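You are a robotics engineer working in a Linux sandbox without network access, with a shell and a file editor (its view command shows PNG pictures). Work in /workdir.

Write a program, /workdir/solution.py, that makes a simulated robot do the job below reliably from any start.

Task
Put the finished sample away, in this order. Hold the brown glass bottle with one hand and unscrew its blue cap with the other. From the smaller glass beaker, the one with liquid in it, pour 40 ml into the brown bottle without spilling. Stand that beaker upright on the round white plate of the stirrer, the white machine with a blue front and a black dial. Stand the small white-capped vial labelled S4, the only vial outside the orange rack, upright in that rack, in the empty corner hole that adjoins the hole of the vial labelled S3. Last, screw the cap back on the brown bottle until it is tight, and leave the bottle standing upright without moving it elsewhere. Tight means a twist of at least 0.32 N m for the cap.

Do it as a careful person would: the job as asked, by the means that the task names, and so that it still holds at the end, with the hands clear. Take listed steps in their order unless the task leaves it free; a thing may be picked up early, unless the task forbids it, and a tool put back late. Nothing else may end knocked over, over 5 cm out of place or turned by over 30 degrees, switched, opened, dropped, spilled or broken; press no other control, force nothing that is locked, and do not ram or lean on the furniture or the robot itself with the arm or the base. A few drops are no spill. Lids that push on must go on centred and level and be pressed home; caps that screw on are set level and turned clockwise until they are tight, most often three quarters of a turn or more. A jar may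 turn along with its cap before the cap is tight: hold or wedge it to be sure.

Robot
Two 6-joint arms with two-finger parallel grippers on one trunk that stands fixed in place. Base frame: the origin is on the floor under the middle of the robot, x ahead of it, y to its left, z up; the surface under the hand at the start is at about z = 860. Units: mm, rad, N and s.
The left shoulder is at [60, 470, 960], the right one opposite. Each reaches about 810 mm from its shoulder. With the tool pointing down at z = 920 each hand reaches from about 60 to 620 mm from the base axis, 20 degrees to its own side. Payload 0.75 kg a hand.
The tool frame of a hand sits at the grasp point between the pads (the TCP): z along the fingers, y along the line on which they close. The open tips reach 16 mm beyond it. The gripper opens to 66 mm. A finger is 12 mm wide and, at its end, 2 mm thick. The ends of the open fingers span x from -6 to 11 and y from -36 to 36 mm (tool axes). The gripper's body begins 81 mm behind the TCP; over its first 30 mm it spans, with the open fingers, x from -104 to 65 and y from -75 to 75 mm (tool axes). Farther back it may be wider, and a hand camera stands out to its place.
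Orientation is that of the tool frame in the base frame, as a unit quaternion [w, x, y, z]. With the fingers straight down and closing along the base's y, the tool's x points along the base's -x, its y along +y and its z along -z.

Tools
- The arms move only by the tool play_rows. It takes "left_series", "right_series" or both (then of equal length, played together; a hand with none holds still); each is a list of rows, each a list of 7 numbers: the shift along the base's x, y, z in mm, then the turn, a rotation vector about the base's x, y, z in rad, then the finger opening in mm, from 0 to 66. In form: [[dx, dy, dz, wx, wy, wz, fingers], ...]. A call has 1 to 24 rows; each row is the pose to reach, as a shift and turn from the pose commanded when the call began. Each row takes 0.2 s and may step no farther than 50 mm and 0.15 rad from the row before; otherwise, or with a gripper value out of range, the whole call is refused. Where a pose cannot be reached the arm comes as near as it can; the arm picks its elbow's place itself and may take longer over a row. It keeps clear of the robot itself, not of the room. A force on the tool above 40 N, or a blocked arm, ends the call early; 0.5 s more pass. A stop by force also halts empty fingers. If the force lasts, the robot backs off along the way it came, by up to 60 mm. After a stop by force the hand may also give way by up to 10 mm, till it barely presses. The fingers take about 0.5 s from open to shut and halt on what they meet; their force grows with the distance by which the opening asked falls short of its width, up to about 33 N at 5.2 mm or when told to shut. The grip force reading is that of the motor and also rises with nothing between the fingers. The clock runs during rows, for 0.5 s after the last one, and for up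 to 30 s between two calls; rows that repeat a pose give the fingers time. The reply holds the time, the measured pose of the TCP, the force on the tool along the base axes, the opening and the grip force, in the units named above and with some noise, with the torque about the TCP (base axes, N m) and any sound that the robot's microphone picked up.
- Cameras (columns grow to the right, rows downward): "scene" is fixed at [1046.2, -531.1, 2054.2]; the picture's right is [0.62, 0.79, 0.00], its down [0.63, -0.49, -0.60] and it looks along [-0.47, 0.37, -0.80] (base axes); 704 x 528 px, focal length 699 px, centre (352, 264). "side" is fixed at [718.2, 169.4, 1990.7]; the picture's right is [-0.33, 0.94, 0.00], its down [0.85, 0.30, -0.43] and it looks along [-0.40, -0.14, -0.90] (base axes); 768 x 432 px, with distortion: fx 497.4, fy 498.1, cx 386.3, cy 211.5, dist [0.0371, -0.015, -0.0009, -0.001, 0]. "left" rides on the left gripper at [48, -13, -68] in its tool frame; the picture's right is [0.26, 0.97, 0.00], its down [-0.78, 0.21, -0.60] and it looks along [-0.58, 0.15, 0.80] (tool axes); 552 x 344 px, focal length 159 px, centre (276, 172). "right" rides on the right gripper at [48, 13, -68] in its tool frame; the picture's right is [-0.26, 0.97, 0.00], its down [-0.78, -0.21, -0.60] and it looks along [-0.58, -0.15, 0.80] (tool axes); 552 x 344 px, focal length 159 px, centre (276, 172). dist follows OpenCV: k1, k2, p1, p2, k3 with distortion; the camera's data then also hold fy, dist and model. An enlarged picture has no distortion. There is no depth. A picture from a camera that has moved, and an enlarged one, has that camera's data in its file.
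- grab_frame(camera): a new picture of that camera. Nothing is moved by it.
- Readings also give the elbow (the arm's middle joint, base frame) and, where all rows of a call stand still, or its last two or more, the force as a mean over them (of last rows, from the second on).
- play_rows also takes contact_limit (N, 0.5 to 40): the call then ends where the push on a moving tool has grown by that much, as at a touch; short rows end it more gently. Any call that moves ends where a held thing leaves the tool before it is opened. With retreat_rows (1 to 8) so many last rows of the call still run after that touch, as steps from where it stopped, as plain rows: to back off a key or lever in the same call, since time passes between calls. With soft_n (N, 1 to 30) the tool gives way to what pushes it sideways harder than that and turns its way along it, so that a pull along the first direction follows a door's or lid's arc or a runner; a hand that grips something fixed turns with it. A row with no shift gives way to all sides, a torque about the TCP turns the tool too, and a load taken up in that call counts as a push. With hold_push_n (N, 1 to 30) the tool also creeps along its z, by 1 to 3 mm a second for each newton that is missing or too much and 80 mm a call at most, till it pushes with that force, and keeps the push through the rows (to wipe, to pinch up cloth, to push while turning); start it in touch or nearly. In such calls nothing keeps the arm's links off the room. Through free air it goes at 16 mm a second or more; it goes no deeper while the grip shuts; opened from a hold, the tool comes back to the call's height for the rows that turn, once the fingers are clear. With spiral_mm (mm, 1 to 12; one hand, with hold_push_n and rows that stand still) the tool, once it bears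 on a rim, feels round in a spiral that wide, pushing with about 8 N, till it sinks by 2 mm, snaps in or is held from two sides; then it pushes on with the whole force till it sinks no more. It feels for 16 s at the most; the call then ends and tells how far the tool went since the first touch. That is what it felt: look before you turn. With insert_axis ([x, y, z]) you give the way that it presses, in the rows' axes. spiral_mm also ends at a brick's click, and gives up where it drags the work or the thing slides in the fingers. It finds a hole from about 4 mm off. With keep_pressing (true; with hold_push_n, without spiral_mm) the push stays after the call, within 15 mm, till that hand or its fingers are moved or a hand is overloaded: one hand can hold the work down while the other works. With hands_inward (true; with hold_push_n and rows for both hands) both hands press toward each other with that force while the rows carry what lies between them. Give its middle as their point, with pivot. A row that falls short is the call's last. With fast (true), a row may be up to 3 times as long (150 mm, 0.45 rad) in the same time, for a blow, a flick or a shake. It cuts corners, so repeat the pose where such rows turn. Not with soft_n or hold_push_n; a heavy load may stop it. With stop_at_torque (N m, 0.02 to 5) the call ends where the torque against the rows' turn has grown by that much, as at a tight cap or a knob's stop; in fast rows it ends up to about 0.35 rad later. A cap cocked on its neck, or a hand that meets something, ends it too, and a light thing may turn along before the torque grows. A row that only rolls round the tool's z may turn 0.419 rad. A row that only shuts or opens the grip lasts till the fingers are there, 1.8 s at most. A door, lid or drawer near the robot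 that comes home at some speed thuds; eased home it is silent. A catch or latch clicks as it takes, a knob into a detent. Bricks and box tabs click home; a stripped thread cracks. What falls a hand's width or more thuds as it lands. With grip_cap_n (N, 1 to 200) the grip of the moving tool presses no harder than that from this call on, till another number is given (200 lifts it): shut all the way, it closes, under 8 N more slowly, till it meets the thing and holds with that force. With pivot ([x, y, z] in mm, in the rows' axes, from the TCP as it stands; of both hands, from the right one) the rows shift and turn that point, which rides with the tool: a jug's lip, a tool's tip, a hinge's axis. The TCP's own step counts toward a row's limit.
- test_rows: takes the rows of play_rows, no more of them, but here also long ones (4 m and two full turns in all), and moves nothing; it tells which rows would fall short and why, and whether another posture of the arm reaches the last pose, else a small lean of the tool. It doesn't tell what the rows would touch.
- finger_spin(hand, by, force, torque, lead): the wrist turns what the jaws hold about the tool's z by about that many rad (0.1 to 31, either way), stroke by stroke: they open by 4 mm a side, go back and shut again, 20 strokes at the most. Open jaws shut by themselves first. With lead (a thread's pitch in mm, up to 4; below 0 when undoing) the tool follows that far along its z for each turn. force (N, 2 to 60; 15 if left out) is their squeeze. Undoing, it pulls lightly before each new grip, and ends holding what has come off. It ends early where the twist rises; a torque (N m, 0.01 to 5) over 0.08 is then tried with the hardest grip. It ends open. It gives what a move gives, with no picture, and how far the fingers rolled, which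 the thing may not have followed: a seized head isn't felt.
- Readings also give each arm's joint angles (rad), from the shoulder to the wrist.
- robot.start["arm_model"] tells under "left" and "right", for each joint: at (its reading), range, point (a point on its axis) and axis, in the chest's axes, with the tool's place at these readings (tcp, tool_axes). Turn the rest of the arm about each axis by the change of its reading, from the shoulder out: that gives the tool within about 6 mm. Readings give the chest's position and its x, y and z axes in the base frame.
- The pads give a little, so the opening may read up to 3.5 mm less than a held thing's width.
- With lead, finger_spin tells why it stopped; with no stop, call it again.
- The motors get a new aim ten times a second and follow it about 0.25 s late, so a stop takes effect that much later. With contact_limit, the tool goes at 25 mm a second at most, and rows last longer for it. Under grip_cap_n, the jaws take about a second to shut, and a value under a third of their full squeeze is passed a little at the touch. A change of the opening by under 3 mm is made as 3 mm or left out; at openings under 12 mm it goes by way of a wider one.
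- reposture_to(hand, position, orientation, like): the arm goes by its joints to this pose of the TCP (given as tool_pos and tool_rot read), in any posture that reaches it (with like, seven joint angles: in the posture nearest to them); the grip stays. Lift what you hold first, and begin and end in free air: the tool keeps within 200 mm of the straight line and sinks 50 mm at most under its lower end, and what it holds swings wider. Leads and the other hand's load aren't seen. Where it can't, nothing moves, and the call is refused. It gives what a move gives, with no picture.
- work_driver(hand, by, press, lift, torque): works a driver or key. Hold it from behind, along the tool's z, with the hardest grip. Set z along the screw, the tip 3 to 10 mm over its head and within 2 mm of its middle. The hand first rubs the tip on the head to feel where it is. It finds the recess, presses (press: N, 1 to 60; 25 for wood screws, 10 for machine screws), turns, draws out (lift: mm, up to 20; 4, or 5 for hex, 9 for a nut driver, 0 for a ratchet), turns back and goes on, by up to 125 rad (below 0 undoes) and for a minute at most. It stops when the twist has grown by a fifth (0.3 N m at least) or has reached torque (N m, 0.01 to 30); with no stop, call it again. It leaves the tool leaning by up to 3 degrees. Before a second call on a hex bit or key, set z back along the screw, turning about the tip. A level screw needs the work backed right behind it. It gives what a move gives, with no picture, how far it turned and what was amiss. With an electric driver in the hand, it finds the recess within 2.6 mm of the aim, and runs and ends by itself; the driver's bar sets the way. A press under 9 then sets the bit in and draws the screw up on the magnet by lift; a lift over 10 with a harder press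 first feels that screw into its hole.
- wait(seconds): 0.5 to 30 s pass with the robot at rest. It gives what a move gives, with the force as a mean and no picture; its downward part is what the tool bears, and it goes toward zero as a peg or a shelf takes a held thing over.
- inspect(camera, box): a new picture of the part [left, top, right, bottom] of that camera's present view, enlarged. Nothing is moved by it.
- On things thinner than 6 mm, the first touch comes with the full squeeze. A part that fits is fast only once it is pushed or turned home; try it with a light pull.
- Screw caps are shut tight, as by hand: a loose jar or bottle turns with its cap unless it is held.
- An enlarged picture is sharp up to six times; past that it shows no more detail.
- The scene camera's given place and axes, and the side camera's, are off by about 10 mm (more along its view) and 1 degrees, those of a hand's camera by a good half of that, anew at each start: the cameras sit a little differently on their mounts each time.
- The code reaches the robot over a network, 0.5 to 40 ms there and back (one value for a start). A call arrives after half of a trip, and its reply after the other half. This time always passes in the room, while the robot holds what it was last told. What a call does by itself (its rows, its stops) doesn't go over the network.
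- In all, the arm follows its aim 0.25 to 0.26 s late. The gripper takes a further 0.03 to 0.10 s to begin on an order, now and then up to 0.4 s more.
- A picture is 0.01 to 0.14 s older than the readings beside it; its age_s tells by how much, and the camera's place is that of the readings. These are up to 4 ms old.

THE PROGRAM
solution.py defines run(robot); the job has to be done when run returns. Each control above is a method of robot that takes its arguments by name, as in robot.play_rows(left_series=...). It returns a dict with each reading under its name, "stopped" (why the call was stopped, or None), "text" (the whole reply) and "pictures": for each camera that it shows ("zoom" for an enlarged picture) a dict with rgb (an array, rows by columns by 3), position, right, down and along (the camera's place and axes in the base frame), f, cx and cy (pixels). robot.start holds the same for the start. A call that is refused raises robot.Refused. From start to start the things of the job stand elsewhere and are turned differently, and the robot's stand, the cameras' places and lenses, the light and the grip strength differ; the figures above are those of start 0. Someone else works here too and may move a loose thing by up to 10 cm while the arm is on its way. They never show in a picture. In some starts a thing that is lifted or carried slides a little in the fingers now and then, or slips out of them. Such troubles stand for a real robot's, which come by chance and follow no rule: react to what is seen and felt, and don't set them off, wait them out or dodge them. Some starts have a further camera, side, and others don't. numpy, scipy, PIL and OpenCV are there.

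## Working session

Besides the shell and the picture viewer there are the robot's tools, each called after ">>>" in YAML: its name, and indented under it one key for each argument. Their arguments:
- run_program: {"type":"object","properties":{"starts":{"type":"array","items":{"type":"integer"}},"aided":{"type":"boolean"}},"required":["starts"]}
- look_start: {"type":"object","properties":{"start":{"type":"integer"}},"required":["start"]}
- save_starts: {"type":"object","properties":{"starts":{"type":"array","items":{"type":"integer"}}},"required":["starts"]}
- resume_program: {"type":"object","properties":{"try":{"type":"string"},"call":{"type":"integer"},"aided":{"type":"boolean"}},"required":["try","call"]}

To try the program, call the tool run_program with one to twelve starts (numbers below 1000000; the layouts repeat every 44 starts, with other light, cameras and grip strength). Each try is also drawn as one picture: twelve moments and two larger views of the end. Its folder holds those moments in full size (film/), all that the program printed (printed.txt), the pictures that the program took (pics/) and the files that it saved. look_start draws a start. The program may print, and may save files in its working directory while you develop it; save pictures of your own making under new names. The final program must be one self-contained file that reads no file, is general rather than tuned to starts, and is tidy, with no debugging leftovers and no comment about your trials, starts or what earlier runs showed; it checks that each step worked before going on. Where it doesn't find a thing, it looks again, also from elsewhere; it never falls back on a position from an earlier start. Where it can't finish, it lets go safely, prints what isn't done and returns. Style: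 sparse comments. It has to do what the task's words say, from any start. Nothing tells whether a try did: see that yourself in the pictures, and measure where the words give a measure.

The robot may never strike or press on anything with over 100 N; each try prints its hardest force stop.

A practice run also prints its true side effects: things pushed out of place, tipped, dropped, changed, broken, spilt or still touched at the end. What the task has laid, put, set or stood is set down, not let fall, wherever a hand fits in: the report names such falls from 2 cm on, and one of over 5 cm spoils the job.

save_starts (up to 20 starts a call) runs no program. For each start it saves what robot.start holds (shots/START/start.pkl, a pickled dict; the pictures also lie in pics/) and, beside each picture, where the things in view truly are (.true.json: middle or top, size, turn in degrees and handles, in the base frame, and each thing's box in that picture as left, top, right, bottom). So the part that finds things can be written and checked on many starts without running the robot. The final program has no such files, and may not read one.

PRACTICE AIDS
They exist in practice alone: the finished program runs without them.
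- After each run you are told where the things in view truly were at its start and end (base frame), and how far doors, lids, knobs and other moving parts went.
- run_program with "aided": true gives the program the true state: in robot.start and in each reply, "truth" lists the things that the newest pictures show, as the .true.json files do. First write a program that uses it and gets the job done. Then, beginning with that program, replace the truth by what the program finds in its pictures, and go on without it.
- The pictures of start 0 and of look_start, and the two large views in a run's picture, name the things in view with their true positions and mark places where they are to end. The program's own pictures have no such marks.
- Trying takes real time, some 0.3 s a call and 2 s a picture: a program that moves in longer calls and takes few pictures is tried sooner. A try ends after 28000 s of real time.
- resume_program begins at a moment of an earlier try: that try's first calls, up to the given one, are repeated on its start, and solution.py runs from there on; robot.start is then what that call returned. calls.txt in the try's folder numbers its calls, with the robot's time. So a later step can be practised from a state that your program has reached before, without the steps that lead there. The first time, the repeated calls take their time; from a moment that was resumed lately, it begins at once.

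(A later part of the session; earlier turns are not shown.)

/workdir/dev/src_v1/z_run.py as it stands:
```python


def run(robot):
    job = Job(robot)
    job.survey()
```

```bash
cd /workdir; cat src/h_beaker.py
```

```text
class Pouring:
    """The right hand pours in stages, reading the beaker's level on the bench between them."""

    WANTED, GRIP, PITCH, SLIDE = 40.0, 38.0, np.radians(35), 13.0

    def __init__(self, job):
        self.job, self.hand, self.beaker, self.bottle = job, job.right, job.beaker, job.bottle
        self.full = self.spout = self.missed = None
        self.offset = -0.01

    def viewpoints(self, heading):
        place = at(self.beaker.place, 0)
        return [(facing(heading, 1.45), place + 125 * UP + 10 * level(heading)),
                (facing(heading, 1.0), place + 112 * UP - 48 * level(heading))]

    def grasp_way(self, heading, place):
        R = facing(heading, self.PITCH)
        return [(R, place + self.GRIP * UP - back * level(heading) + up * UP) for back, up in ((60, 35), (45, 12), (20, 4), (0, 0))]

    def plan_look(self):
        toward = bearing(self.beaker.place - self.hand.base)
        return self.hand.best([(abs(swerve), self.viewpoints(toward + swerve)) for swerve in np.arange(-1.2, 1.3, 0.2)], width=OPEN)

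    def measure(self):
        """How much is in the beaker, by two pictures from the hand and one from the scene camera."""
        self.hand.fingers(OPEN, rest=0)
        views, = self.job.inspect(self.hand, self.beaker, self.plan_look)
        place, amounts = self.beaker.place, []
        for view in [self.job.bench.zoom(self.beaker.middle(), 55)] + views:
            if self.beaker.confirm(view):
                amounts.append(self.beaker.content(view))
                if view is views[0]:
                    self.spout = self.beaker.spout(view)
        self.beaker.place = place
        amounts = [amount for amount in amounts if amount is not None]
        if not amounts:
            raise Failed('the level in the beaker does not show')
        return float(np.median(amounts))

    def pouring(self, side, direction, tilt, up=0.0):
        """Axes and foot of the beaker when it pours over the rim at this side of the hand, into this direction."""
        axes = turn(tilt * np.cross(UP, level(direction))) @ rot_z(direction - side)
        lip = at(self.bottle.place, Bottle.MOUTH + 7 + min(25, 11 / np.tan(max(tilt, 0.1))) + up) - 6 * level(direction)
        return axes, lip - axes @ (Beaker.RIM * level(side) + Beaker.HEIGHT * UP)

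    def plan_pour(self):
        """Heading of the grasp, side of the rim to pour over (clear of the spout) and direction to pour in."""
        hand, place = self.hand, self.beaker.place
        toward, onward = bearing(place - hand.base), bearing(self.bottle.place - hand.base)
        seat = facing(0, self.PITCH)
        plans = []
        for side in np.arange(-1.0, 1.1, 0.25):
            ways = []
            for direction in onward + side + np.arange(-1.2, 1.3, 0.15):
                tipped = [self.pouring(side, direction, tilt) for tilt in (0.6, 0.9, 1.2, 1.47)]
                ways.append((0.5 * abs(direction - side - onward) + 0.8 * abs(side),
                             [(axes @ seat, foot + self.GRIP * axes[:, 2]) for axes, foot in tipped], direction))
            grasps = [(abs(swerve), self.grasp_way(toward + swerve, place), toward + swerve) for swerve in np.arange(-0.9, 1.0, 0.15)
                      if abs(wrap(toward + swerve + side - self.spout)) > 0.8]
            try:
                first, _, heading = hand.cheapest(grasps, [self.beaker], OPEN)
                second, _, direction = hand.cheapest(ways, [self.beaker], 52)
            except Failed:
                continue
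            plans.append((first + second, heading, side, direction))
        if not plans:
            raise Failed('there is no room to pour')
        return min(plans)[1:]

    def lift(self, heading):
        """Grasp the beaker and lift it a little."""
        hand, beaker = self.hand, self.beaker
        way = self.grasp_way(heading, beaker.place)
        hand.go(*way[0], speed=120)
        if not beaker.confirm(hand.look(beaker.middle(), beaker.size())):
            raise Failed('the beaker is no longer where it was')
        way = self.grasp_way(heading, beaker.place)
        hand.reach(*way[1])
        hand.settle(*way[1], across=2.0, height=3.0, tries=3)
        hand.reach(*way[3], speed=45)
        hand.settle(*way[3], across=1.2, height=2.0)
        hand.shut(beaker.name, 48, 56)
        hand.take(beaker, heading, self.GRIP)
        hand.reach(*hand.carrying(rot_z(heading), beaker.place + 40 * UP))
        hand.review(self.SLIDE)

    def back_off(self, heading):
        R, p = self.hand.pose()
        self.hand.reach(R, p - 48 * level(heading) + 24 * UP)
        self.hand.reach(R, p - 65 * level(heading) + 60 * UP, speed=100)

    def check_bottle(self):
        """The bottle has to show where it was measured. Less of it will do if it has proved to be hidden there."""
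        bottle = self.bottle
        least = 0.2 if self.missed is not None and apart(self.missed, bottle.place) < 4 else 0.32
        for look in (self.hand.look, self.job.bench.zoom):
            place, _, share = fit([look(bottle.middle(), bottle.size())], bottle.BODY, bottle.place, reaches=(8, 4, 2, 1.3))
            if share[0] > least and apart(place, bottle.place) < 7:
                return
        self.missed = bottle.place
        raise Failed('the bottle is not seen under the beaker')

    def tip(self, side, direction, start, end):
        """Tilt the beaker slowly over the bottle's mouth and back; gives the tilt reached, or None if it has slid."""
        hand, tilt = self.hand, start

        def pose(tilt, up=0.0):
            return hand.carrying(*self.pouring(side, direction, tilt, up))

        hand.go(*pose(0.5, 20), speed=140)
        hand.review(self.SLIDE)
        self.check_bottle()
        try:
            hand.along([pose(0.5 + s * (start - 0.5), 20 - 20 * s) for s in hand.eased(8)])
            slid = None
            for ahead in (0.33, 0.22, 0.12, 0.05, 0.0):
                if ahead and end - ahead < tilt + 0.04:
                    continue
                before, slid = slid, hand.review(self.SLIDE)
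                if slid != before:
                    tilt = min(tilt, np.arccos(hand.carried()[0][2, 2]))
                    lip = hand.seat[1] + hand.seat[0] @ (Beaker.RIM * level(side) + Beaker.HEIGHT * UP)
                    hand.line(*pose(tilt), speed=25)
                    hand.settle(*pose(tilt), across=1.5, height=2.5, point=lip, tries=4)
                doubt = hand.pose()[0][2] @ (hand.seat[0] - hand.first_seat[0])[:, 2]
                goal = end - ahead - (0.017 + max(doubt, 0) if slid else 0)
                hand.along([pose(a) for a in np.linspace(tilt, goal, int(abs(goal - tilt) / 0.008) + 2)[1:]], rest=2)
                tilt = goal
            hand.call('wait', seconds=5)
            return None if hand.review() else np.arccos(hand.carried()[0][2, 2])
        finally:
            hand.along([pose(tilt + s * (0.5 - tilt), 20 * s ** 2) for s in hand.eased(10)])

    def pour(self):
        hand, reached = self.hand, None
        self.job.look_at(hand, self.bottle)
        for _ in range(6):
            content = self.measure()
            self.full = content if self.full is None else self.full
            missing = self.WANTED - (self.full - content)
            if missing < 1.5:
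                return print(f'Poured {self.full - content:.1f} ml.')
            if reached is not None:
                self.offset = np.clip(reached - Beaker.tilt_for(content), -0.03, self.offset + 0.017)
            aim = content - (missing - 8 if missing > 20 else missing - 0.3)
            heading, side, direction = self.plan_pour()
            self.lift(heading)
            reached = self.tip(side, direction, Beaker.tilt_for(content) + self.offset - 0.1, Beaker.tilt_for(aim) + self.offset)
            home = hand.home[1]
            hand.go(*hand.carrying(rot_z(heading), home + 40 * UP), speed=140)
            hand.put(heading, home)
            self.back_off(heading)
        raise Failed('the amount is not right yet')

    def carry_to_plate(self):
        hand, job, plate = self.hand, self.job, self.job.plate
        job.look_at(hand, plate)
        job.inspect(hand, self.beaker, self.plan_look)
        home = self.beaker.place
        toward = bearing(home - hand.base)
        _, heading = hand.best([(abs(swerve), self.grasp_way(toward + swerve, home), toward + swerve)
                                for swerve in np.arange(-0.9, 1.0, 0.15)], [self.beaker], OPEN)
        self.lift(heading)
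        hand.reach(*hand.carrying(rot_z(heading), home + 135 * UP), speed=100)
        heading, foot = bearing(plate.place - hand.base), plate.place + Plate.TOP * UP
        axes = rot_z(heading)
        hand.go(*hand.carrying(axes, foot + 65 * UP - 170 * level(heading)), speed=140)
        hand.review(self.SLIDE)
        hand.reach(*hand.carrying(axes, foot + 45 * UP - 30 * level(heading)), speed=90)
        hand.put(heading, foot)
        self.back_off(heading)
        hand.reach(facing(heading, 0.9), hand.pose()[1] - 30 * level(heading) + 30 * UP, speed=100)

    def stand(self):
        plate = self.job.plate
        if apart(self.beaker.place, plate.place) > 60:
            self.carry_to_plate()
        self.job.verify(self.hand, self.beaker, plate.place + Plate.TOP * UP, 35)
```

```bash
cd /workdir; cat src/f_job.py; cat src/z_run.py; cat src/i_vial.py
```

```text
class Job:
    """The bench, the two hands and the ways of finding things that all steps share."""

    def __init__(self, robot):
        self.robot = robot
        self.things = Bottle(), Cap(), Beaker(), Vial(), Rack(), Plate(), LargeBeaker()
        self.bottle, self.cap, self.beaker, self.vial, self.rack, self.plate, self.large_beaker = self.things
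        self.left, self.right = self.hands = Hand(robot, 'left', self.things), Hand(robot, 'right', self.things)
        self.left.other, self.right.other = self.right, self.left
        self.bench = Bench(robot, self.hands)

    def pictures(self, hand, stops):
        views = []
        for q in stops:
            if q is not None and hand.room([q]) > 25:
                hand.travel(q, speed=220)
                views.append(hand.look())
        return views

    def rest(self, hand):
        """Lift a hand and draw it back to its own side."""
        hand.rise()
        heading = -0.15 * np.sign(hand.base[1])
        hand.go(facing(heading, 1.2), at(hand.base + 260 * level(heading), 290), speed=220)

    def survey(self):
        for hand in self.hands:
            hand.travel(self.bench.parking(hand), speed=220)
        self.bench.draw()
        taken = []
        for hand in (self.right, self.left):
            views = self.pictures(hand, self.bench.tour(hand))
            self.rest(hand)
            if not self.bench.calibrate(hand, views):
                raise Failed(f'the {hand.side} arm could not be calibrated')
            taken += [(hand, view) for view in views]
        views = [view.placed(*hand.eye(view.q)) for hand, view in taken] + [self.bench.overview]
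        plane = Plane((240, -600), (880, 420))
        self.large_beaker.search(plane, views)
        for thing, hand in ((self.rack, self.left), (self.plate, self.right), (self.bottle, self.right),
                            (self.beaker, self.right), (self.vial, self.left)):
            if not thing.search(plane, views, self.others(thing)):
                self.search(hand, thing)
                self.rest(hand)

    def others(self, thing):
        return [other for other in self.things if other is not thing and other.place is not None]

    def search(self, hand, thing):
        """Look for a thing from above: round its last place, then all over the bench."""
        hand.rise()
        if thing.place is not None:
            toward = bearing(thing.place - hand.base)
            spots = [at(thing.place - back * level(toward + swerve), 240) for back, swerve in ((170, -0.6), (90, 0), (170, 0.6))]
            views = self.pictures(hand, [hand.solve(facing(bearing(thing.place - p), 1.1), p) for p in spots])
            views.append(self.bench.zoom(thing.middle(), 170))
            if thing.search(Plane(thing.place[:2] - 200, thing.place[:2] + 200), views, self.others(thing)):
                return
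        views = self.pictures(hand, self.bench.tour(hand))
        self.rest(hand)
        if not thing.search(Plane((240, -600), (880, 420)), views + [self.bench.mosaic()], self.others(thing)):
            raise Failed(f'the {thing.name} is not to be found')

    @staticmethod
    def viewpoint(hand, thing, height=200):
        """A pose from which a hand looks down at a thing from before it."""
        toward = bearing(thing.place - hand.base)
        options = [(back / 100, [(facing(toward, 0.9), at(thing.place - back * level(toward), height))]) for back in range(70, 300, 20)]
        return hand.best(options)[0][0]

    def inspect(self, hand, thing, plan):
        """Measure a thing from the viewpoints of a plan; if it is not there, find it and plan anew."""
        for _ in range(3):
            viewpoints, *rest = plan()
            views = []
            for R, p in viewpoints:
                hand.go(R, p)
                views.append(hand.look(thing.middle(), thing.size()))
                if not thing.confirm(views[-1]):
                    break
            else:
                return views, *rest
            self.search(hand, thing)
        raise Failed(f'the {thing.name} does not show clearly')

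    def look_at(self, hand, thing):
        self.inspect(hand, thing, lambda: ([self.viewpoint(hand, thing)],))

    def verify(self, hand, thing, foot, within):
        """Make sure that a thing stands at this foot; if it is not seen there, look for it on the bench."""
        height = foot[2] - BENCH
        thing.place = at(thing.place, height)

        def seen(look):
            return thing.confirm(look(thing.middle(), thing.size() + 20), height) and apart(thing.place, foot) < within

        there = seen(hand.look)
        if not there:
            hand.rise()
            hand.go(*self.viewpoint(hand, thing, height + 150))
            there = seen(hand.look)
        self.rest(hand)
        if not there and not seen(self.bench.zoom):
            self.search(hand, thing)
            raise Failed(f'the {thing.name} is not in its place')

    def set_aside(self, hand):
        """Stand the load where it was taken from the bench, or else on a free spot near the front."""
        thing, (heading, home) = hand.load, hand.home
        spots = [(0.0, heading, home)] if home[2] < BENCH + 10 else []
        for x in self.rack.place[0] - np.array([230, 200, 170]):
            for y in np.sign(hand.base[1]) * np.arange(160, 560, 30):
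                spot = at((x, y), 0)
                nearest = min(other.gap(spot[None]) for other in self.others(thing))
                way = apart(spot, self.beaker.place - 110 * level(bearing(self.beaker.place - hand.base)))
                cost = 3 + max(0, 130 - nearest) / 20 + max(0, 120 - way) / 20 + apart(spot, home) / 500
                spots.append((cost, heading + bearing(spot - hand.base) - bearing(home - hand.base), spot))
        poses, heading, spot = hand.best([(cost, [hand.carrying(rot_z(a), p + h * UP) for h in (50, 10)], a, p) for cost, a, p in spots])
        hand.go(*poses[0], speed=140)
        hand.put(heading, spot)
        hand.rise(110)

    def withdraw(self):
        """Set down what is carried, let go and draw both hands back; tells whether that went well."""
        clear = True
        for hand in sorted(self.hands, key=lambda hand: hand.push.any()):
            try:
                if hand.load:
                    hand.rise(hand.pose()[1][2] - BENCH + 32)
                    self.set_aside(hand)
                elif hand.grip == 0 and hand.width > 10:
                    hand.let_go(hand.width + 11)
                self.rest(hand)
                hand.fingers(OPEN, rest=0)
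            except (Failed, self.robot.Refused) as trouble:
                print(f'While withdrawing: {trouble}.')
                clear = False
        return clear


def attempt(job, name, step, tries=7):
    """Do a step, starting it anew after a trouble; tells whether it is done."""
    for _ in range(tries):
        try:
            step()
            return True
        except Exception as trouble:
            print(f'Trouble in {name}: {trouble}.')
            if not (job.withdraw() or job.withdraw()):
                break
    return False


def run(robot):
    job = Job(robot)
    caps, pouring, racking = CapWork(job), Pouring(job), Racking(job)
    steps = [('finding the things', job.survey), ('opening the bottle', caps.open), ('pouring 40 ml', pouring.pour),
             ('standing the beaker on the stirrer', pouring.stand), ('standing vial S4 in the rack', racking.stow),
             ('closing the bottle', caps.close)]
    for k, (name, step) in enumerate(steps):
        if not attempt(job, name, step):
            print('Not done: ' + ', '.join(name for name, _ in steps[k:]) + '.')
            return
    print('All done.')


class Racking:
    """The left hand, camera on top, stands the vial in the rack."""

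    GRIP, SLIDE = 58.0, 3.0

    def __init__(self, job):
        self.job, self.hand, self.vial, self.rack = job, job.left, job.vial, job.rack
        self.hole = self.pitch = None

    def plan_read(self):
        hand, rack = self.hand, self.rack
        ahead = bearing(rack.axes[:, 0])
        return hand.best([(abs(swerve + 0.3) + (back - 90) / 100, [(facing(ahead + swerve, 1.0), at(rack.place - back * level(ahead + swerve), 135))])
                          for swerve in np.arange(-0.7, 0.3, 0.2) for back in (90, 120, 150)])

    def choose_hole(self):
        """The back corner behind the front corner's vial that reads S3."""
        (view,), = self.job.inspect(self.hand, self.rack, self.plan_read)
        view = self.hand.look(self.rack.place + self.rack.axes @ [-21, 0, 40], 50)
        leads = {}
        for y in (-42, 42):
            one, _, three = label_scores(view, self.rack.hole((-21, y)) - Rack.FLOOR * UP)
            leads[y] = three - one
        if abs(leads[42] - leads[-42]) < 0.1:
            raise Failed('the labels in the rack cannot be read')
        self.hole = 21, max(leads, key=leads.get)

    def tool(self, heading, pitch, foot):
        return facing(heading, pitch, np.pi), foot + self.GRIP * UP - 7 * level(heading)

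    def plan_insert(self):
        hand, foot = self.hand, self.rack.hole(self.hole)
        toward = bearing(foot - hand.base)
        options = [(3 * (0.9 - pitch) + abs(swerve - 0.2), [self.tool(toward + swerve, pitch, foot + h * UP) for h in (72, 30)], toward + swerve, pitch)
                   for pitch in np.arange(0.5, 0.91, 0.1) for swerve in (-0.3, -0.2, 0.2, 0.3)]
        poses, heading, pitch = hand.best(options, width=30)
        return poses[:1], heading, pitch

    def plan_pick(self):
        hand, foot = self.hand, at(self.vial.place, 0)
        toward = bearing(foot - hand.base)
        options = [(abs(swerve - 0.2), [self.tool(toward + swerve, self.pitch, foot + h * UP - b * level(toward + swerve)) for h, b in ((45, 20), (25, 10), (0, 0))],
                    toward + swerve) for swerve in np.r_[-1.2:-0.15:0.15, 0.2:1.3:0.15]]
        poses, heading = hand.best(options, [self.vial], 46)
        return poses[:1], heading

    def pick(self):
        hand = self.hand
        hand.rise()
        hand.fingers(46, rest=0)
        _, heading = self.job.inspect(hand, self.vial, self.plan_pick)
        R, p = self.tool(heading, self.pitch, self.vial.place)
        hand.reach(R, p, speed=40)
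        hand.settle(R, p, across=1.0, height=1.5)
        hand.shut(self.vial.name, 25, 32)
        self.vial.confirm(hand.look(self.vial.place + 60 * UP, 25))
        hand.take(self.vial, heading, 54)
        hand.reach(R, p + 30 * UP)
        hand.review(self.SLIDE)

    def insert(self, inward):
        """Lower the vial into its hole, trying a little nearer and farther if it meets the rack's top."""
        hand, axes, foot = self.hand, rot_z(inward), self.rack.hole(self.hole)
        hand.go(*hand.carrying(axes, foot + 72 * UP))
        hand.hover(axes, foot + 66 * UP, across=2.0, height=4, tries=3)
        hand.review(self.SLIDE)
        hand.reach(*hand.carrying(axes, foot + 30 * UP), speed=30)
        self.rack.confirm(hand.look(self.rack.middle(), 90))
        for shift in (0, 2.5, -2.5):
            foot = self.rack.hole(self.hole) + shift * level(inward)
            hand.review(self.SLIDE)
            hand.hover(axes, foot + 28 * UP, across=0.7)
            if hand.ease(axes, foot - 5 * UP) < 15:
                hand.let_go(37)
                R, p = hand.pose()
                return hand.reach(R, p + 35 * UP - 10 * level(inward), speed=40)
            hand.reach(*hand.carrying(axes, foot + 34 * UP), speed=25)
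        hand.reach(*hand.carrying(axes, foot + 60 * UP), speed=30)
        raise Failed('the vial does not go into its hole')

    def stow(self):
        if self.hole is None:
            self.choose_hole()
        if self.rack.gap(self.vial.place[None]) > 0:
            _, inward, self.pitch = self.job.inspect(self.hand, self.rack, self.plan_insert)
            self.pick()
            self.insert(inward)
        foot = self.rack.hole(self.hole)
        self.vial.place = foot
        self.job.verify(self.hand, self.vial, foot, 6)
```

```bash
cd /workdir; cat src/g_bottle.py
```

```text
class CapWork:
    """One hand holds the bottle by its shoulder, the other works the cap."""

    HOLD, GRIP, HOVER, LOOSELY = 102.0, 143.0, 144.0, 56.0

    def __init__(self, job):
        self.job, self.bottle, self.cap = job, job.bottle, job.cap
        self.holder = self.turner = self.pitch = self.ends = self.offset = None
        self.screwed = 0.0

    def strokes(self, hand):
        """The steepest pitch of a hand that allows long strokes, and the headings at their ends."""
        top = at(self.bottle.place, self.GRIP)
        toward = bearing(top - hand.base)
        for pitch in np.pi / 2 - np.array([0.0, 0.2, 0.35, 0.5, 0.62, 0.75]):
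            longest, run = [], []
            for heading in toward + (np.arange(-2.9, 2.95, 0.1) if pitch > 1.5 else np.arange(-1.0, 1.05, 0.05)):
                q = hand.solve(facing(heading, pitch), top)
                free = q is not None and hand.stretch(q) < 580 and hand.room([q], [self.bottle], self.LOOSELY) > 2
                run = run + [heading] if free else []
                longest = max(longest, run, key=len)
            if longest and longest[-1] - longest[0] > 1.05:
                middle, half = (longest[0] + longest[-1]) / 2, min((longest[-1] - longest[0]) / 2, 1.35)
                q = hand.solve(facing(middle, pitch), top + 32 * UP)
                if q is not None and hand.stretch(q) < 586:
                    return pitch, (middle - half, middle + half)
        raise Failed('the cap is out of reach')

    def picks(self, hand, pitch):
        """Ways for a hand to take the cap from the bench, with their costs."""
        place = self.cap.place
        for swerve in np.arange(-2.8, 2.9, 0.2) if pitch > 1.5 else np.arange(-0.8, 0.9, 0.2):
            heading = bearing(place - hand.base) + swerve
            yield abs(swerve) / 2, [(facing(heading, pitch), at(place, h)) for h in (75, 45, 22)], heading

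    def plan(self, holder):
        """Cost, first pose, and the other hand's strokes of the best way for this hand to reach round the bottle."""
        place, ways = self.bottle.place, []
        for swerve in np.arange(-0.9, 0.95, 0.15):
            for pitch in (0.0, 0.15, 0.3, 0.4):
                R = facing(bearing(place - holder.base) + swerve, pitch)
                poses = [(R, at(place, self.HOLD + 3) - s * R[:, 2]) for s in (75, 50, 25, 4)]
                ways.append((0.7 * abs(swerve) + 2 * pitch + holder.cost(poses, [self.bottle], OPEN), poses))
        best = np.inf, None, None
        for cost, poses in sorted(ways, key=lambda way: way[0])[:20]:
            if cost >= best[0]:
                break
            try:
                turner = holder.other.beside(holder.solve(*poses[-1]), 57)
                pitch, ends = self.strokes(turner)
                if self.cap.place is not None:
                    turner.best(self.picks(turner, pitch), [self.cap], OPEN)
            except Failed:
                continue
            cost += 3 * (np.pi / 2 - pitch) + 0.7 * (2.7 - ends[1] + ends[0])
            if cost < best[0]:
                best = cost, poses[0], (pitch, ends)
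        return best

    def plan_hold(self):
        _, pose, strokes = self.plan(self.holder)
        if pose is None:
            raise Failed('the hands cannot both reach the bottle')
        return [self.job.viewpoint(self.holder, self.bottle), pose], pose[0], *strokes

    def hold(self):
        for hand in self.job.hands:
            self.job.rest(hand)
        hand = self.holder = min(self.job.hands, key=lambda hand: self.plan(hand)[0])
        self.turner = hand.other
        hand.fingers(OPEN, rest=0)
        _, R, self.pitch, self.ends = self.job.inspect(hand, self.bottle, self.plan_hold)
        p = self.bottle.place + self.HOLD * UP - 4 * R[:, 2]
        hand.settle(R, p + 3 * UP - 66 * R[:, 2], across=2.0, tries=3)
        hand.reach(R, p + 3 * UP, speed=45)
        hand.settle(R, p, across=1.0, height=1.5, tries=4)
        self.mark(self.bottle.place)
        self.clasp(57)

    def clasp(self, least):
        """Have the holding hand low on the bottle's shoulder, which the opening tells, and bearing down."""
        hand, axis = self.holder, self.axis(0)
        for _ in range(4):
            if hand.grip == 0 and hand.width <= least:
                R, p = hand.pose()
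                p -= (60 - hand.width) / 1.3 * UP
                hand.let_go()
                hand.settle(R, p, across=1.0, height=1.5, tries=4)
            if hand.grip:
                hand.play([hand.q - 0.4 * hand.PLAY * np.sign(hand.jacobian(hand.q)[2])] * 2)
                hand.shut(self.bottle.name, 44, 65)
                self.mark(axis)
            if hand.width > least:
                return None if hand.push.any() else hand.press(12)
        raise Failed('the hand gets no hold on the bottle')

    def mark(self, place):
        self.offset = place - self.holder.pose()[1]

    def axis(self, height):
        """A point on the bottle's axis, which goes along with the holding hand."""
        return at(self.holder.pose()[1] + self.offset, height)

    def release(self):
        hand = self.holder
        self.bottle.place = self.axis(0)
        hand.let_go()
        R, p = hand.pose()
        hand.reach(R, p - 70 * R[:, 2] + 8 * UP)
        self.job.rest(hand)

    def stroke(self, by, **options):
        """Turn the hand about the cap's axis, anticlockwise from above, as far as it reaches."""
        hand = self.turner
        R, p = hand.pose()
        axis = R @ facing(0, self.pitch)[2]
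        rows = int(np.ceil(abs(by) / (0.13 if self.pitch > 1.5 else 0.07)))
        poses = [(turn(s * by * axis) @ R, p) for s in np.arange(1, rows + 1) / rows]
        while poses and hand.solve(*poses[-1]) is None:
            poses.pop()
        return hand.along(poses, **options)

    def heading(self):
        """Where in its stroke the turning hand is."""
        middle = np.mean(self.ends)
        return middle + wrap(bearing(self.turner.pose()[0][:, 1]) - np.pi / 2 - middle)

    def regain(self, heading):
        """Open the turning hand and bring it round the cap to this heading."""
        hand = self.turner
        if hand.grip != self.LOOSELY:
            hand.let_go(self.LOOSELY)
        for slack in (0.1, 0.2, 0.3):
            if abs(heading - self.heading()) < slack:
                return
            self.stroke(heading - self.heading())
        raise Failed('the hand does not get round the cap')

    def grip(self, heading):
        """Take the cap anew at this heading."""
        self.regain(heading)
        self.turner.settle(facing(heading, self.pitch), self.axis(self.GRIP), across=0.9, height=1.5, tries=4)
        self.turner.shut(self.cap.name, 42, 49)
        self.clasp(53)

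    def come_down(self):
        """Put the turning hand's open fingers round the cap on the bottle."""
        hand, R = self.turner, facing(np.mean(self.ends), self.pitch)
        hand.fingers(self.LOOSELY, rest=0)
        hand.go(R, self.axis(self.GRIP + 32))
        if not self.bottle.confirm(hand.look(self.bottle.middle(), self.bottle.size())):
            raise Failed('the cap does not show from above')
        self.mark(self.bottle.place)
        hand.settle(R, self.axis(self.GRIP + 22), across=1.5, height=4, tries=3)
        hand.reach(R, self.axis(self.GRIP), speed=35)

    def span(self):
        """How far the turning hand is above the holding one."""
        return self.turner.pose()[1][2] - self.holder.pose()[1][2]

    def comes_off(self, span):
        """Pull lightly on the cap, which was gripped at this span; tells whether it follows."""
        hand = self.turner
        R, p = hand.pose()
        pull = 9 + 5 * hand.give()
        if self.span() < span + 8:
            hand.line(R, p + pull * UP, speed=25, rest=1)
        if self.span() > span + 8 and hand.width > 42:
            return True
        hand.line(R, hand.pose()[1] - 0.6 * pull * UP, speed=25)
        return False

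    def unscrew(self):
        """Turn the cap till it follows a light pull, lift it off and stand it aside."""
        hand, turned = self.turner, 0.0
        while turned < 18:
            self.grip(self.ends[0])
            start, span = self.heading(), self.span()
            self.stroke(self.ends[1] - start)
            turned += max(self.heading() - start, 0.5)
            if (turned > 7.3 or self.span() > span + 5) and self.comes_off(span):
                break
        else:
            raise Failed('the cap does not come off')
        self.bottle.wear_cap(False)
        middle, heading = np.mean(self.ends), self.heading()
        hand.take(self.cap, heading, 15, hand.pose()[1] - (self.GRIP - Cap.LOOSE) * UP)
        hand.reach(*hand.carrying(rot_z(heading), self.axis(self.HOVER + 2)), speed=35)
        self.stroke(middle - heading)
        hand.home = middle, self.axis(Cap.LOOSE)
        self.job.set_aside(hand)

    def capped(self):
        """See that the bottle stands, and whether it wears its cap."""
        self.job.look_at(self.job.right, self.bottle)
        if self.bottle.capped:
            self.cap.place = None
        elif self.cap.place is None:
            self.job.search(self.job.right, self.cap)
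        return self.bottle.capped

    def open(self):
        if self.bottle.capped:
            self.hold()
            self.come_down()
            self.unscrew()
            self.job.rest(self.turner)
            self.release()
        if self.capped():
            raise Failed('the cap is still on the bottle')

    def plan_pick(self):
        poses, heading = self.turner.best(self.picks(self.turner, self.pitch), [self.cap], OPEN)
        return poses[:1], heading

    def pick_cap(self):
        hand = self.turner
        hand.fingers(OPEN, rest=0)
        _, heading = self.job.inspect(hand, self.cap, self.plan_pick)
        R, p = facing(heading, self.pitch), self.cap.place + 22 * UP
        hand.reach(R, p, speed=40)
        hand.settle(R, p, across=1.0, height=1.3)
        hand.shut(self.cap.name, 42, 49)
        self.cap.confirm(hand.look(self.cap.middle(), 35))
        hand.take(self.cap, heading, 15)
        hand.reach(R, p + 40 * UP)
        hand.review(10)

    def sight_cap(self, height):
        """Foot and tilt of the cap, whose foot is at this height, as the holding hand sees it."""
        view = self.holder.look(self.axis(138), 45)
        foot, tilt = Cap.from_below(view, self.axis(height))
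        return brought_to(height, view, foot, 23.5), tilt

    def centre(self, axes):
        """Bring the cap over the neck as the holding hand's camera sees them; gives its foot."""
        hand, foot = self.turner, self.axis(self.HOVER)
        hand.review(12)
        for _ in range(5):
            hand.hover(axes, foot, across=0.6)
            miss = self.axis(0) - at(self.sight_cap(hand.carried()[1][2] - BENCH)[0], 0)
            foot = at(hand.carried()[1] + miss, self.HOVER)
            if norm(miss) < 0.8:
                break
        return foot

    def refit(self):
        """Set the cap level on the neck."""
        hand, axes = self.turner, rot_z(np.mean(self.ends))
        self.pick_cap()
        self.mark(Bottle.from_below(self.holder.look(self.axis(125), 35), self.axis(0)))
        hand.go(*hand.carrying(axes, self.axis(self.HOVER + 10)))
        for _ in range(4):
            if hand.ease(axes, at(self.centre(axes), Cap.LOOSE - 8)) > 16:
                hand.feel_in()
            foot = hand.carried()[1]
            if foot[2] < BENCH + Cap.LOOSE + 8 and apart(foot, self.axis(0)) < 9:
                self.mark(foot)
                hand.let_go(self.LOOSELY)
                self.cap.place, self.screwed = None, 0.0
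                return self.bottle.wear_cap(True)
            hand.reach(*hand.carrying(axes, at(foot, self.HOVER + 4)), speed=25)
            self.clasp(53)
        raise Failed('the cap does not go over the neck')

    def twist(self):
        """The torque on the cap, from the part of the reading that the last joint gives."""
        hand = self.turner
        return abs(hand.pose()[0][:, 2] @ hand.reply[hand.side + '_ft_torque']) / np.sin(self.pitch)

    def firm(self):
        """Turn on in small steps; tells whether the twist gets well past what tight and the joint's friction come to."""
        twists = []
        self.clasp(50)
        while len(twists) < 12 and self.heading() > self.ends[0] - 0.1:
            self.stroke(-0.06)
            twists.append(self.twist())
            if self.turner.width > 42 and (twists[-1] > 0.75 or sum(twist > 0.6 for twist in twists) > 3):
                return True
        return False

    def tighten(self):
        limit = self.screwed + 14
        while self.screwed < limit:
            self.grip(self.ends[1])
            start = self.heading()
            tight = self.stroke(self.ends[0] - start, stop_at_torque=0.3) and self.firm()
            self.screwed += max(start - self.heading(), 0.7)
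            if tight:
                return
        raise Failed('the cap does not get tight')

    def close(self):
        job = self.job
        if not self.capped():
            job.look_at(min(job.hands, key=lambda hand: apart(hand.base, self.cap.place)), self.cap)
        self.hold()
        if self.bottle.capped:
            self.come_down()
        else:
            self.refit()
        self.tighten()
        self.regain(np.mean(self.ends))
        if self.screwed < 3.5 or self.sight_cap(Cap.SEATED)[1] > 0.12:
            self.unscrew()
            raise Failed('the cap sat askew')
        job.rest(self.turner)
        self.release()
        if not self.capped():
            raise Failed('the cap is not on the bottle')
        job.rest(job.right)
```

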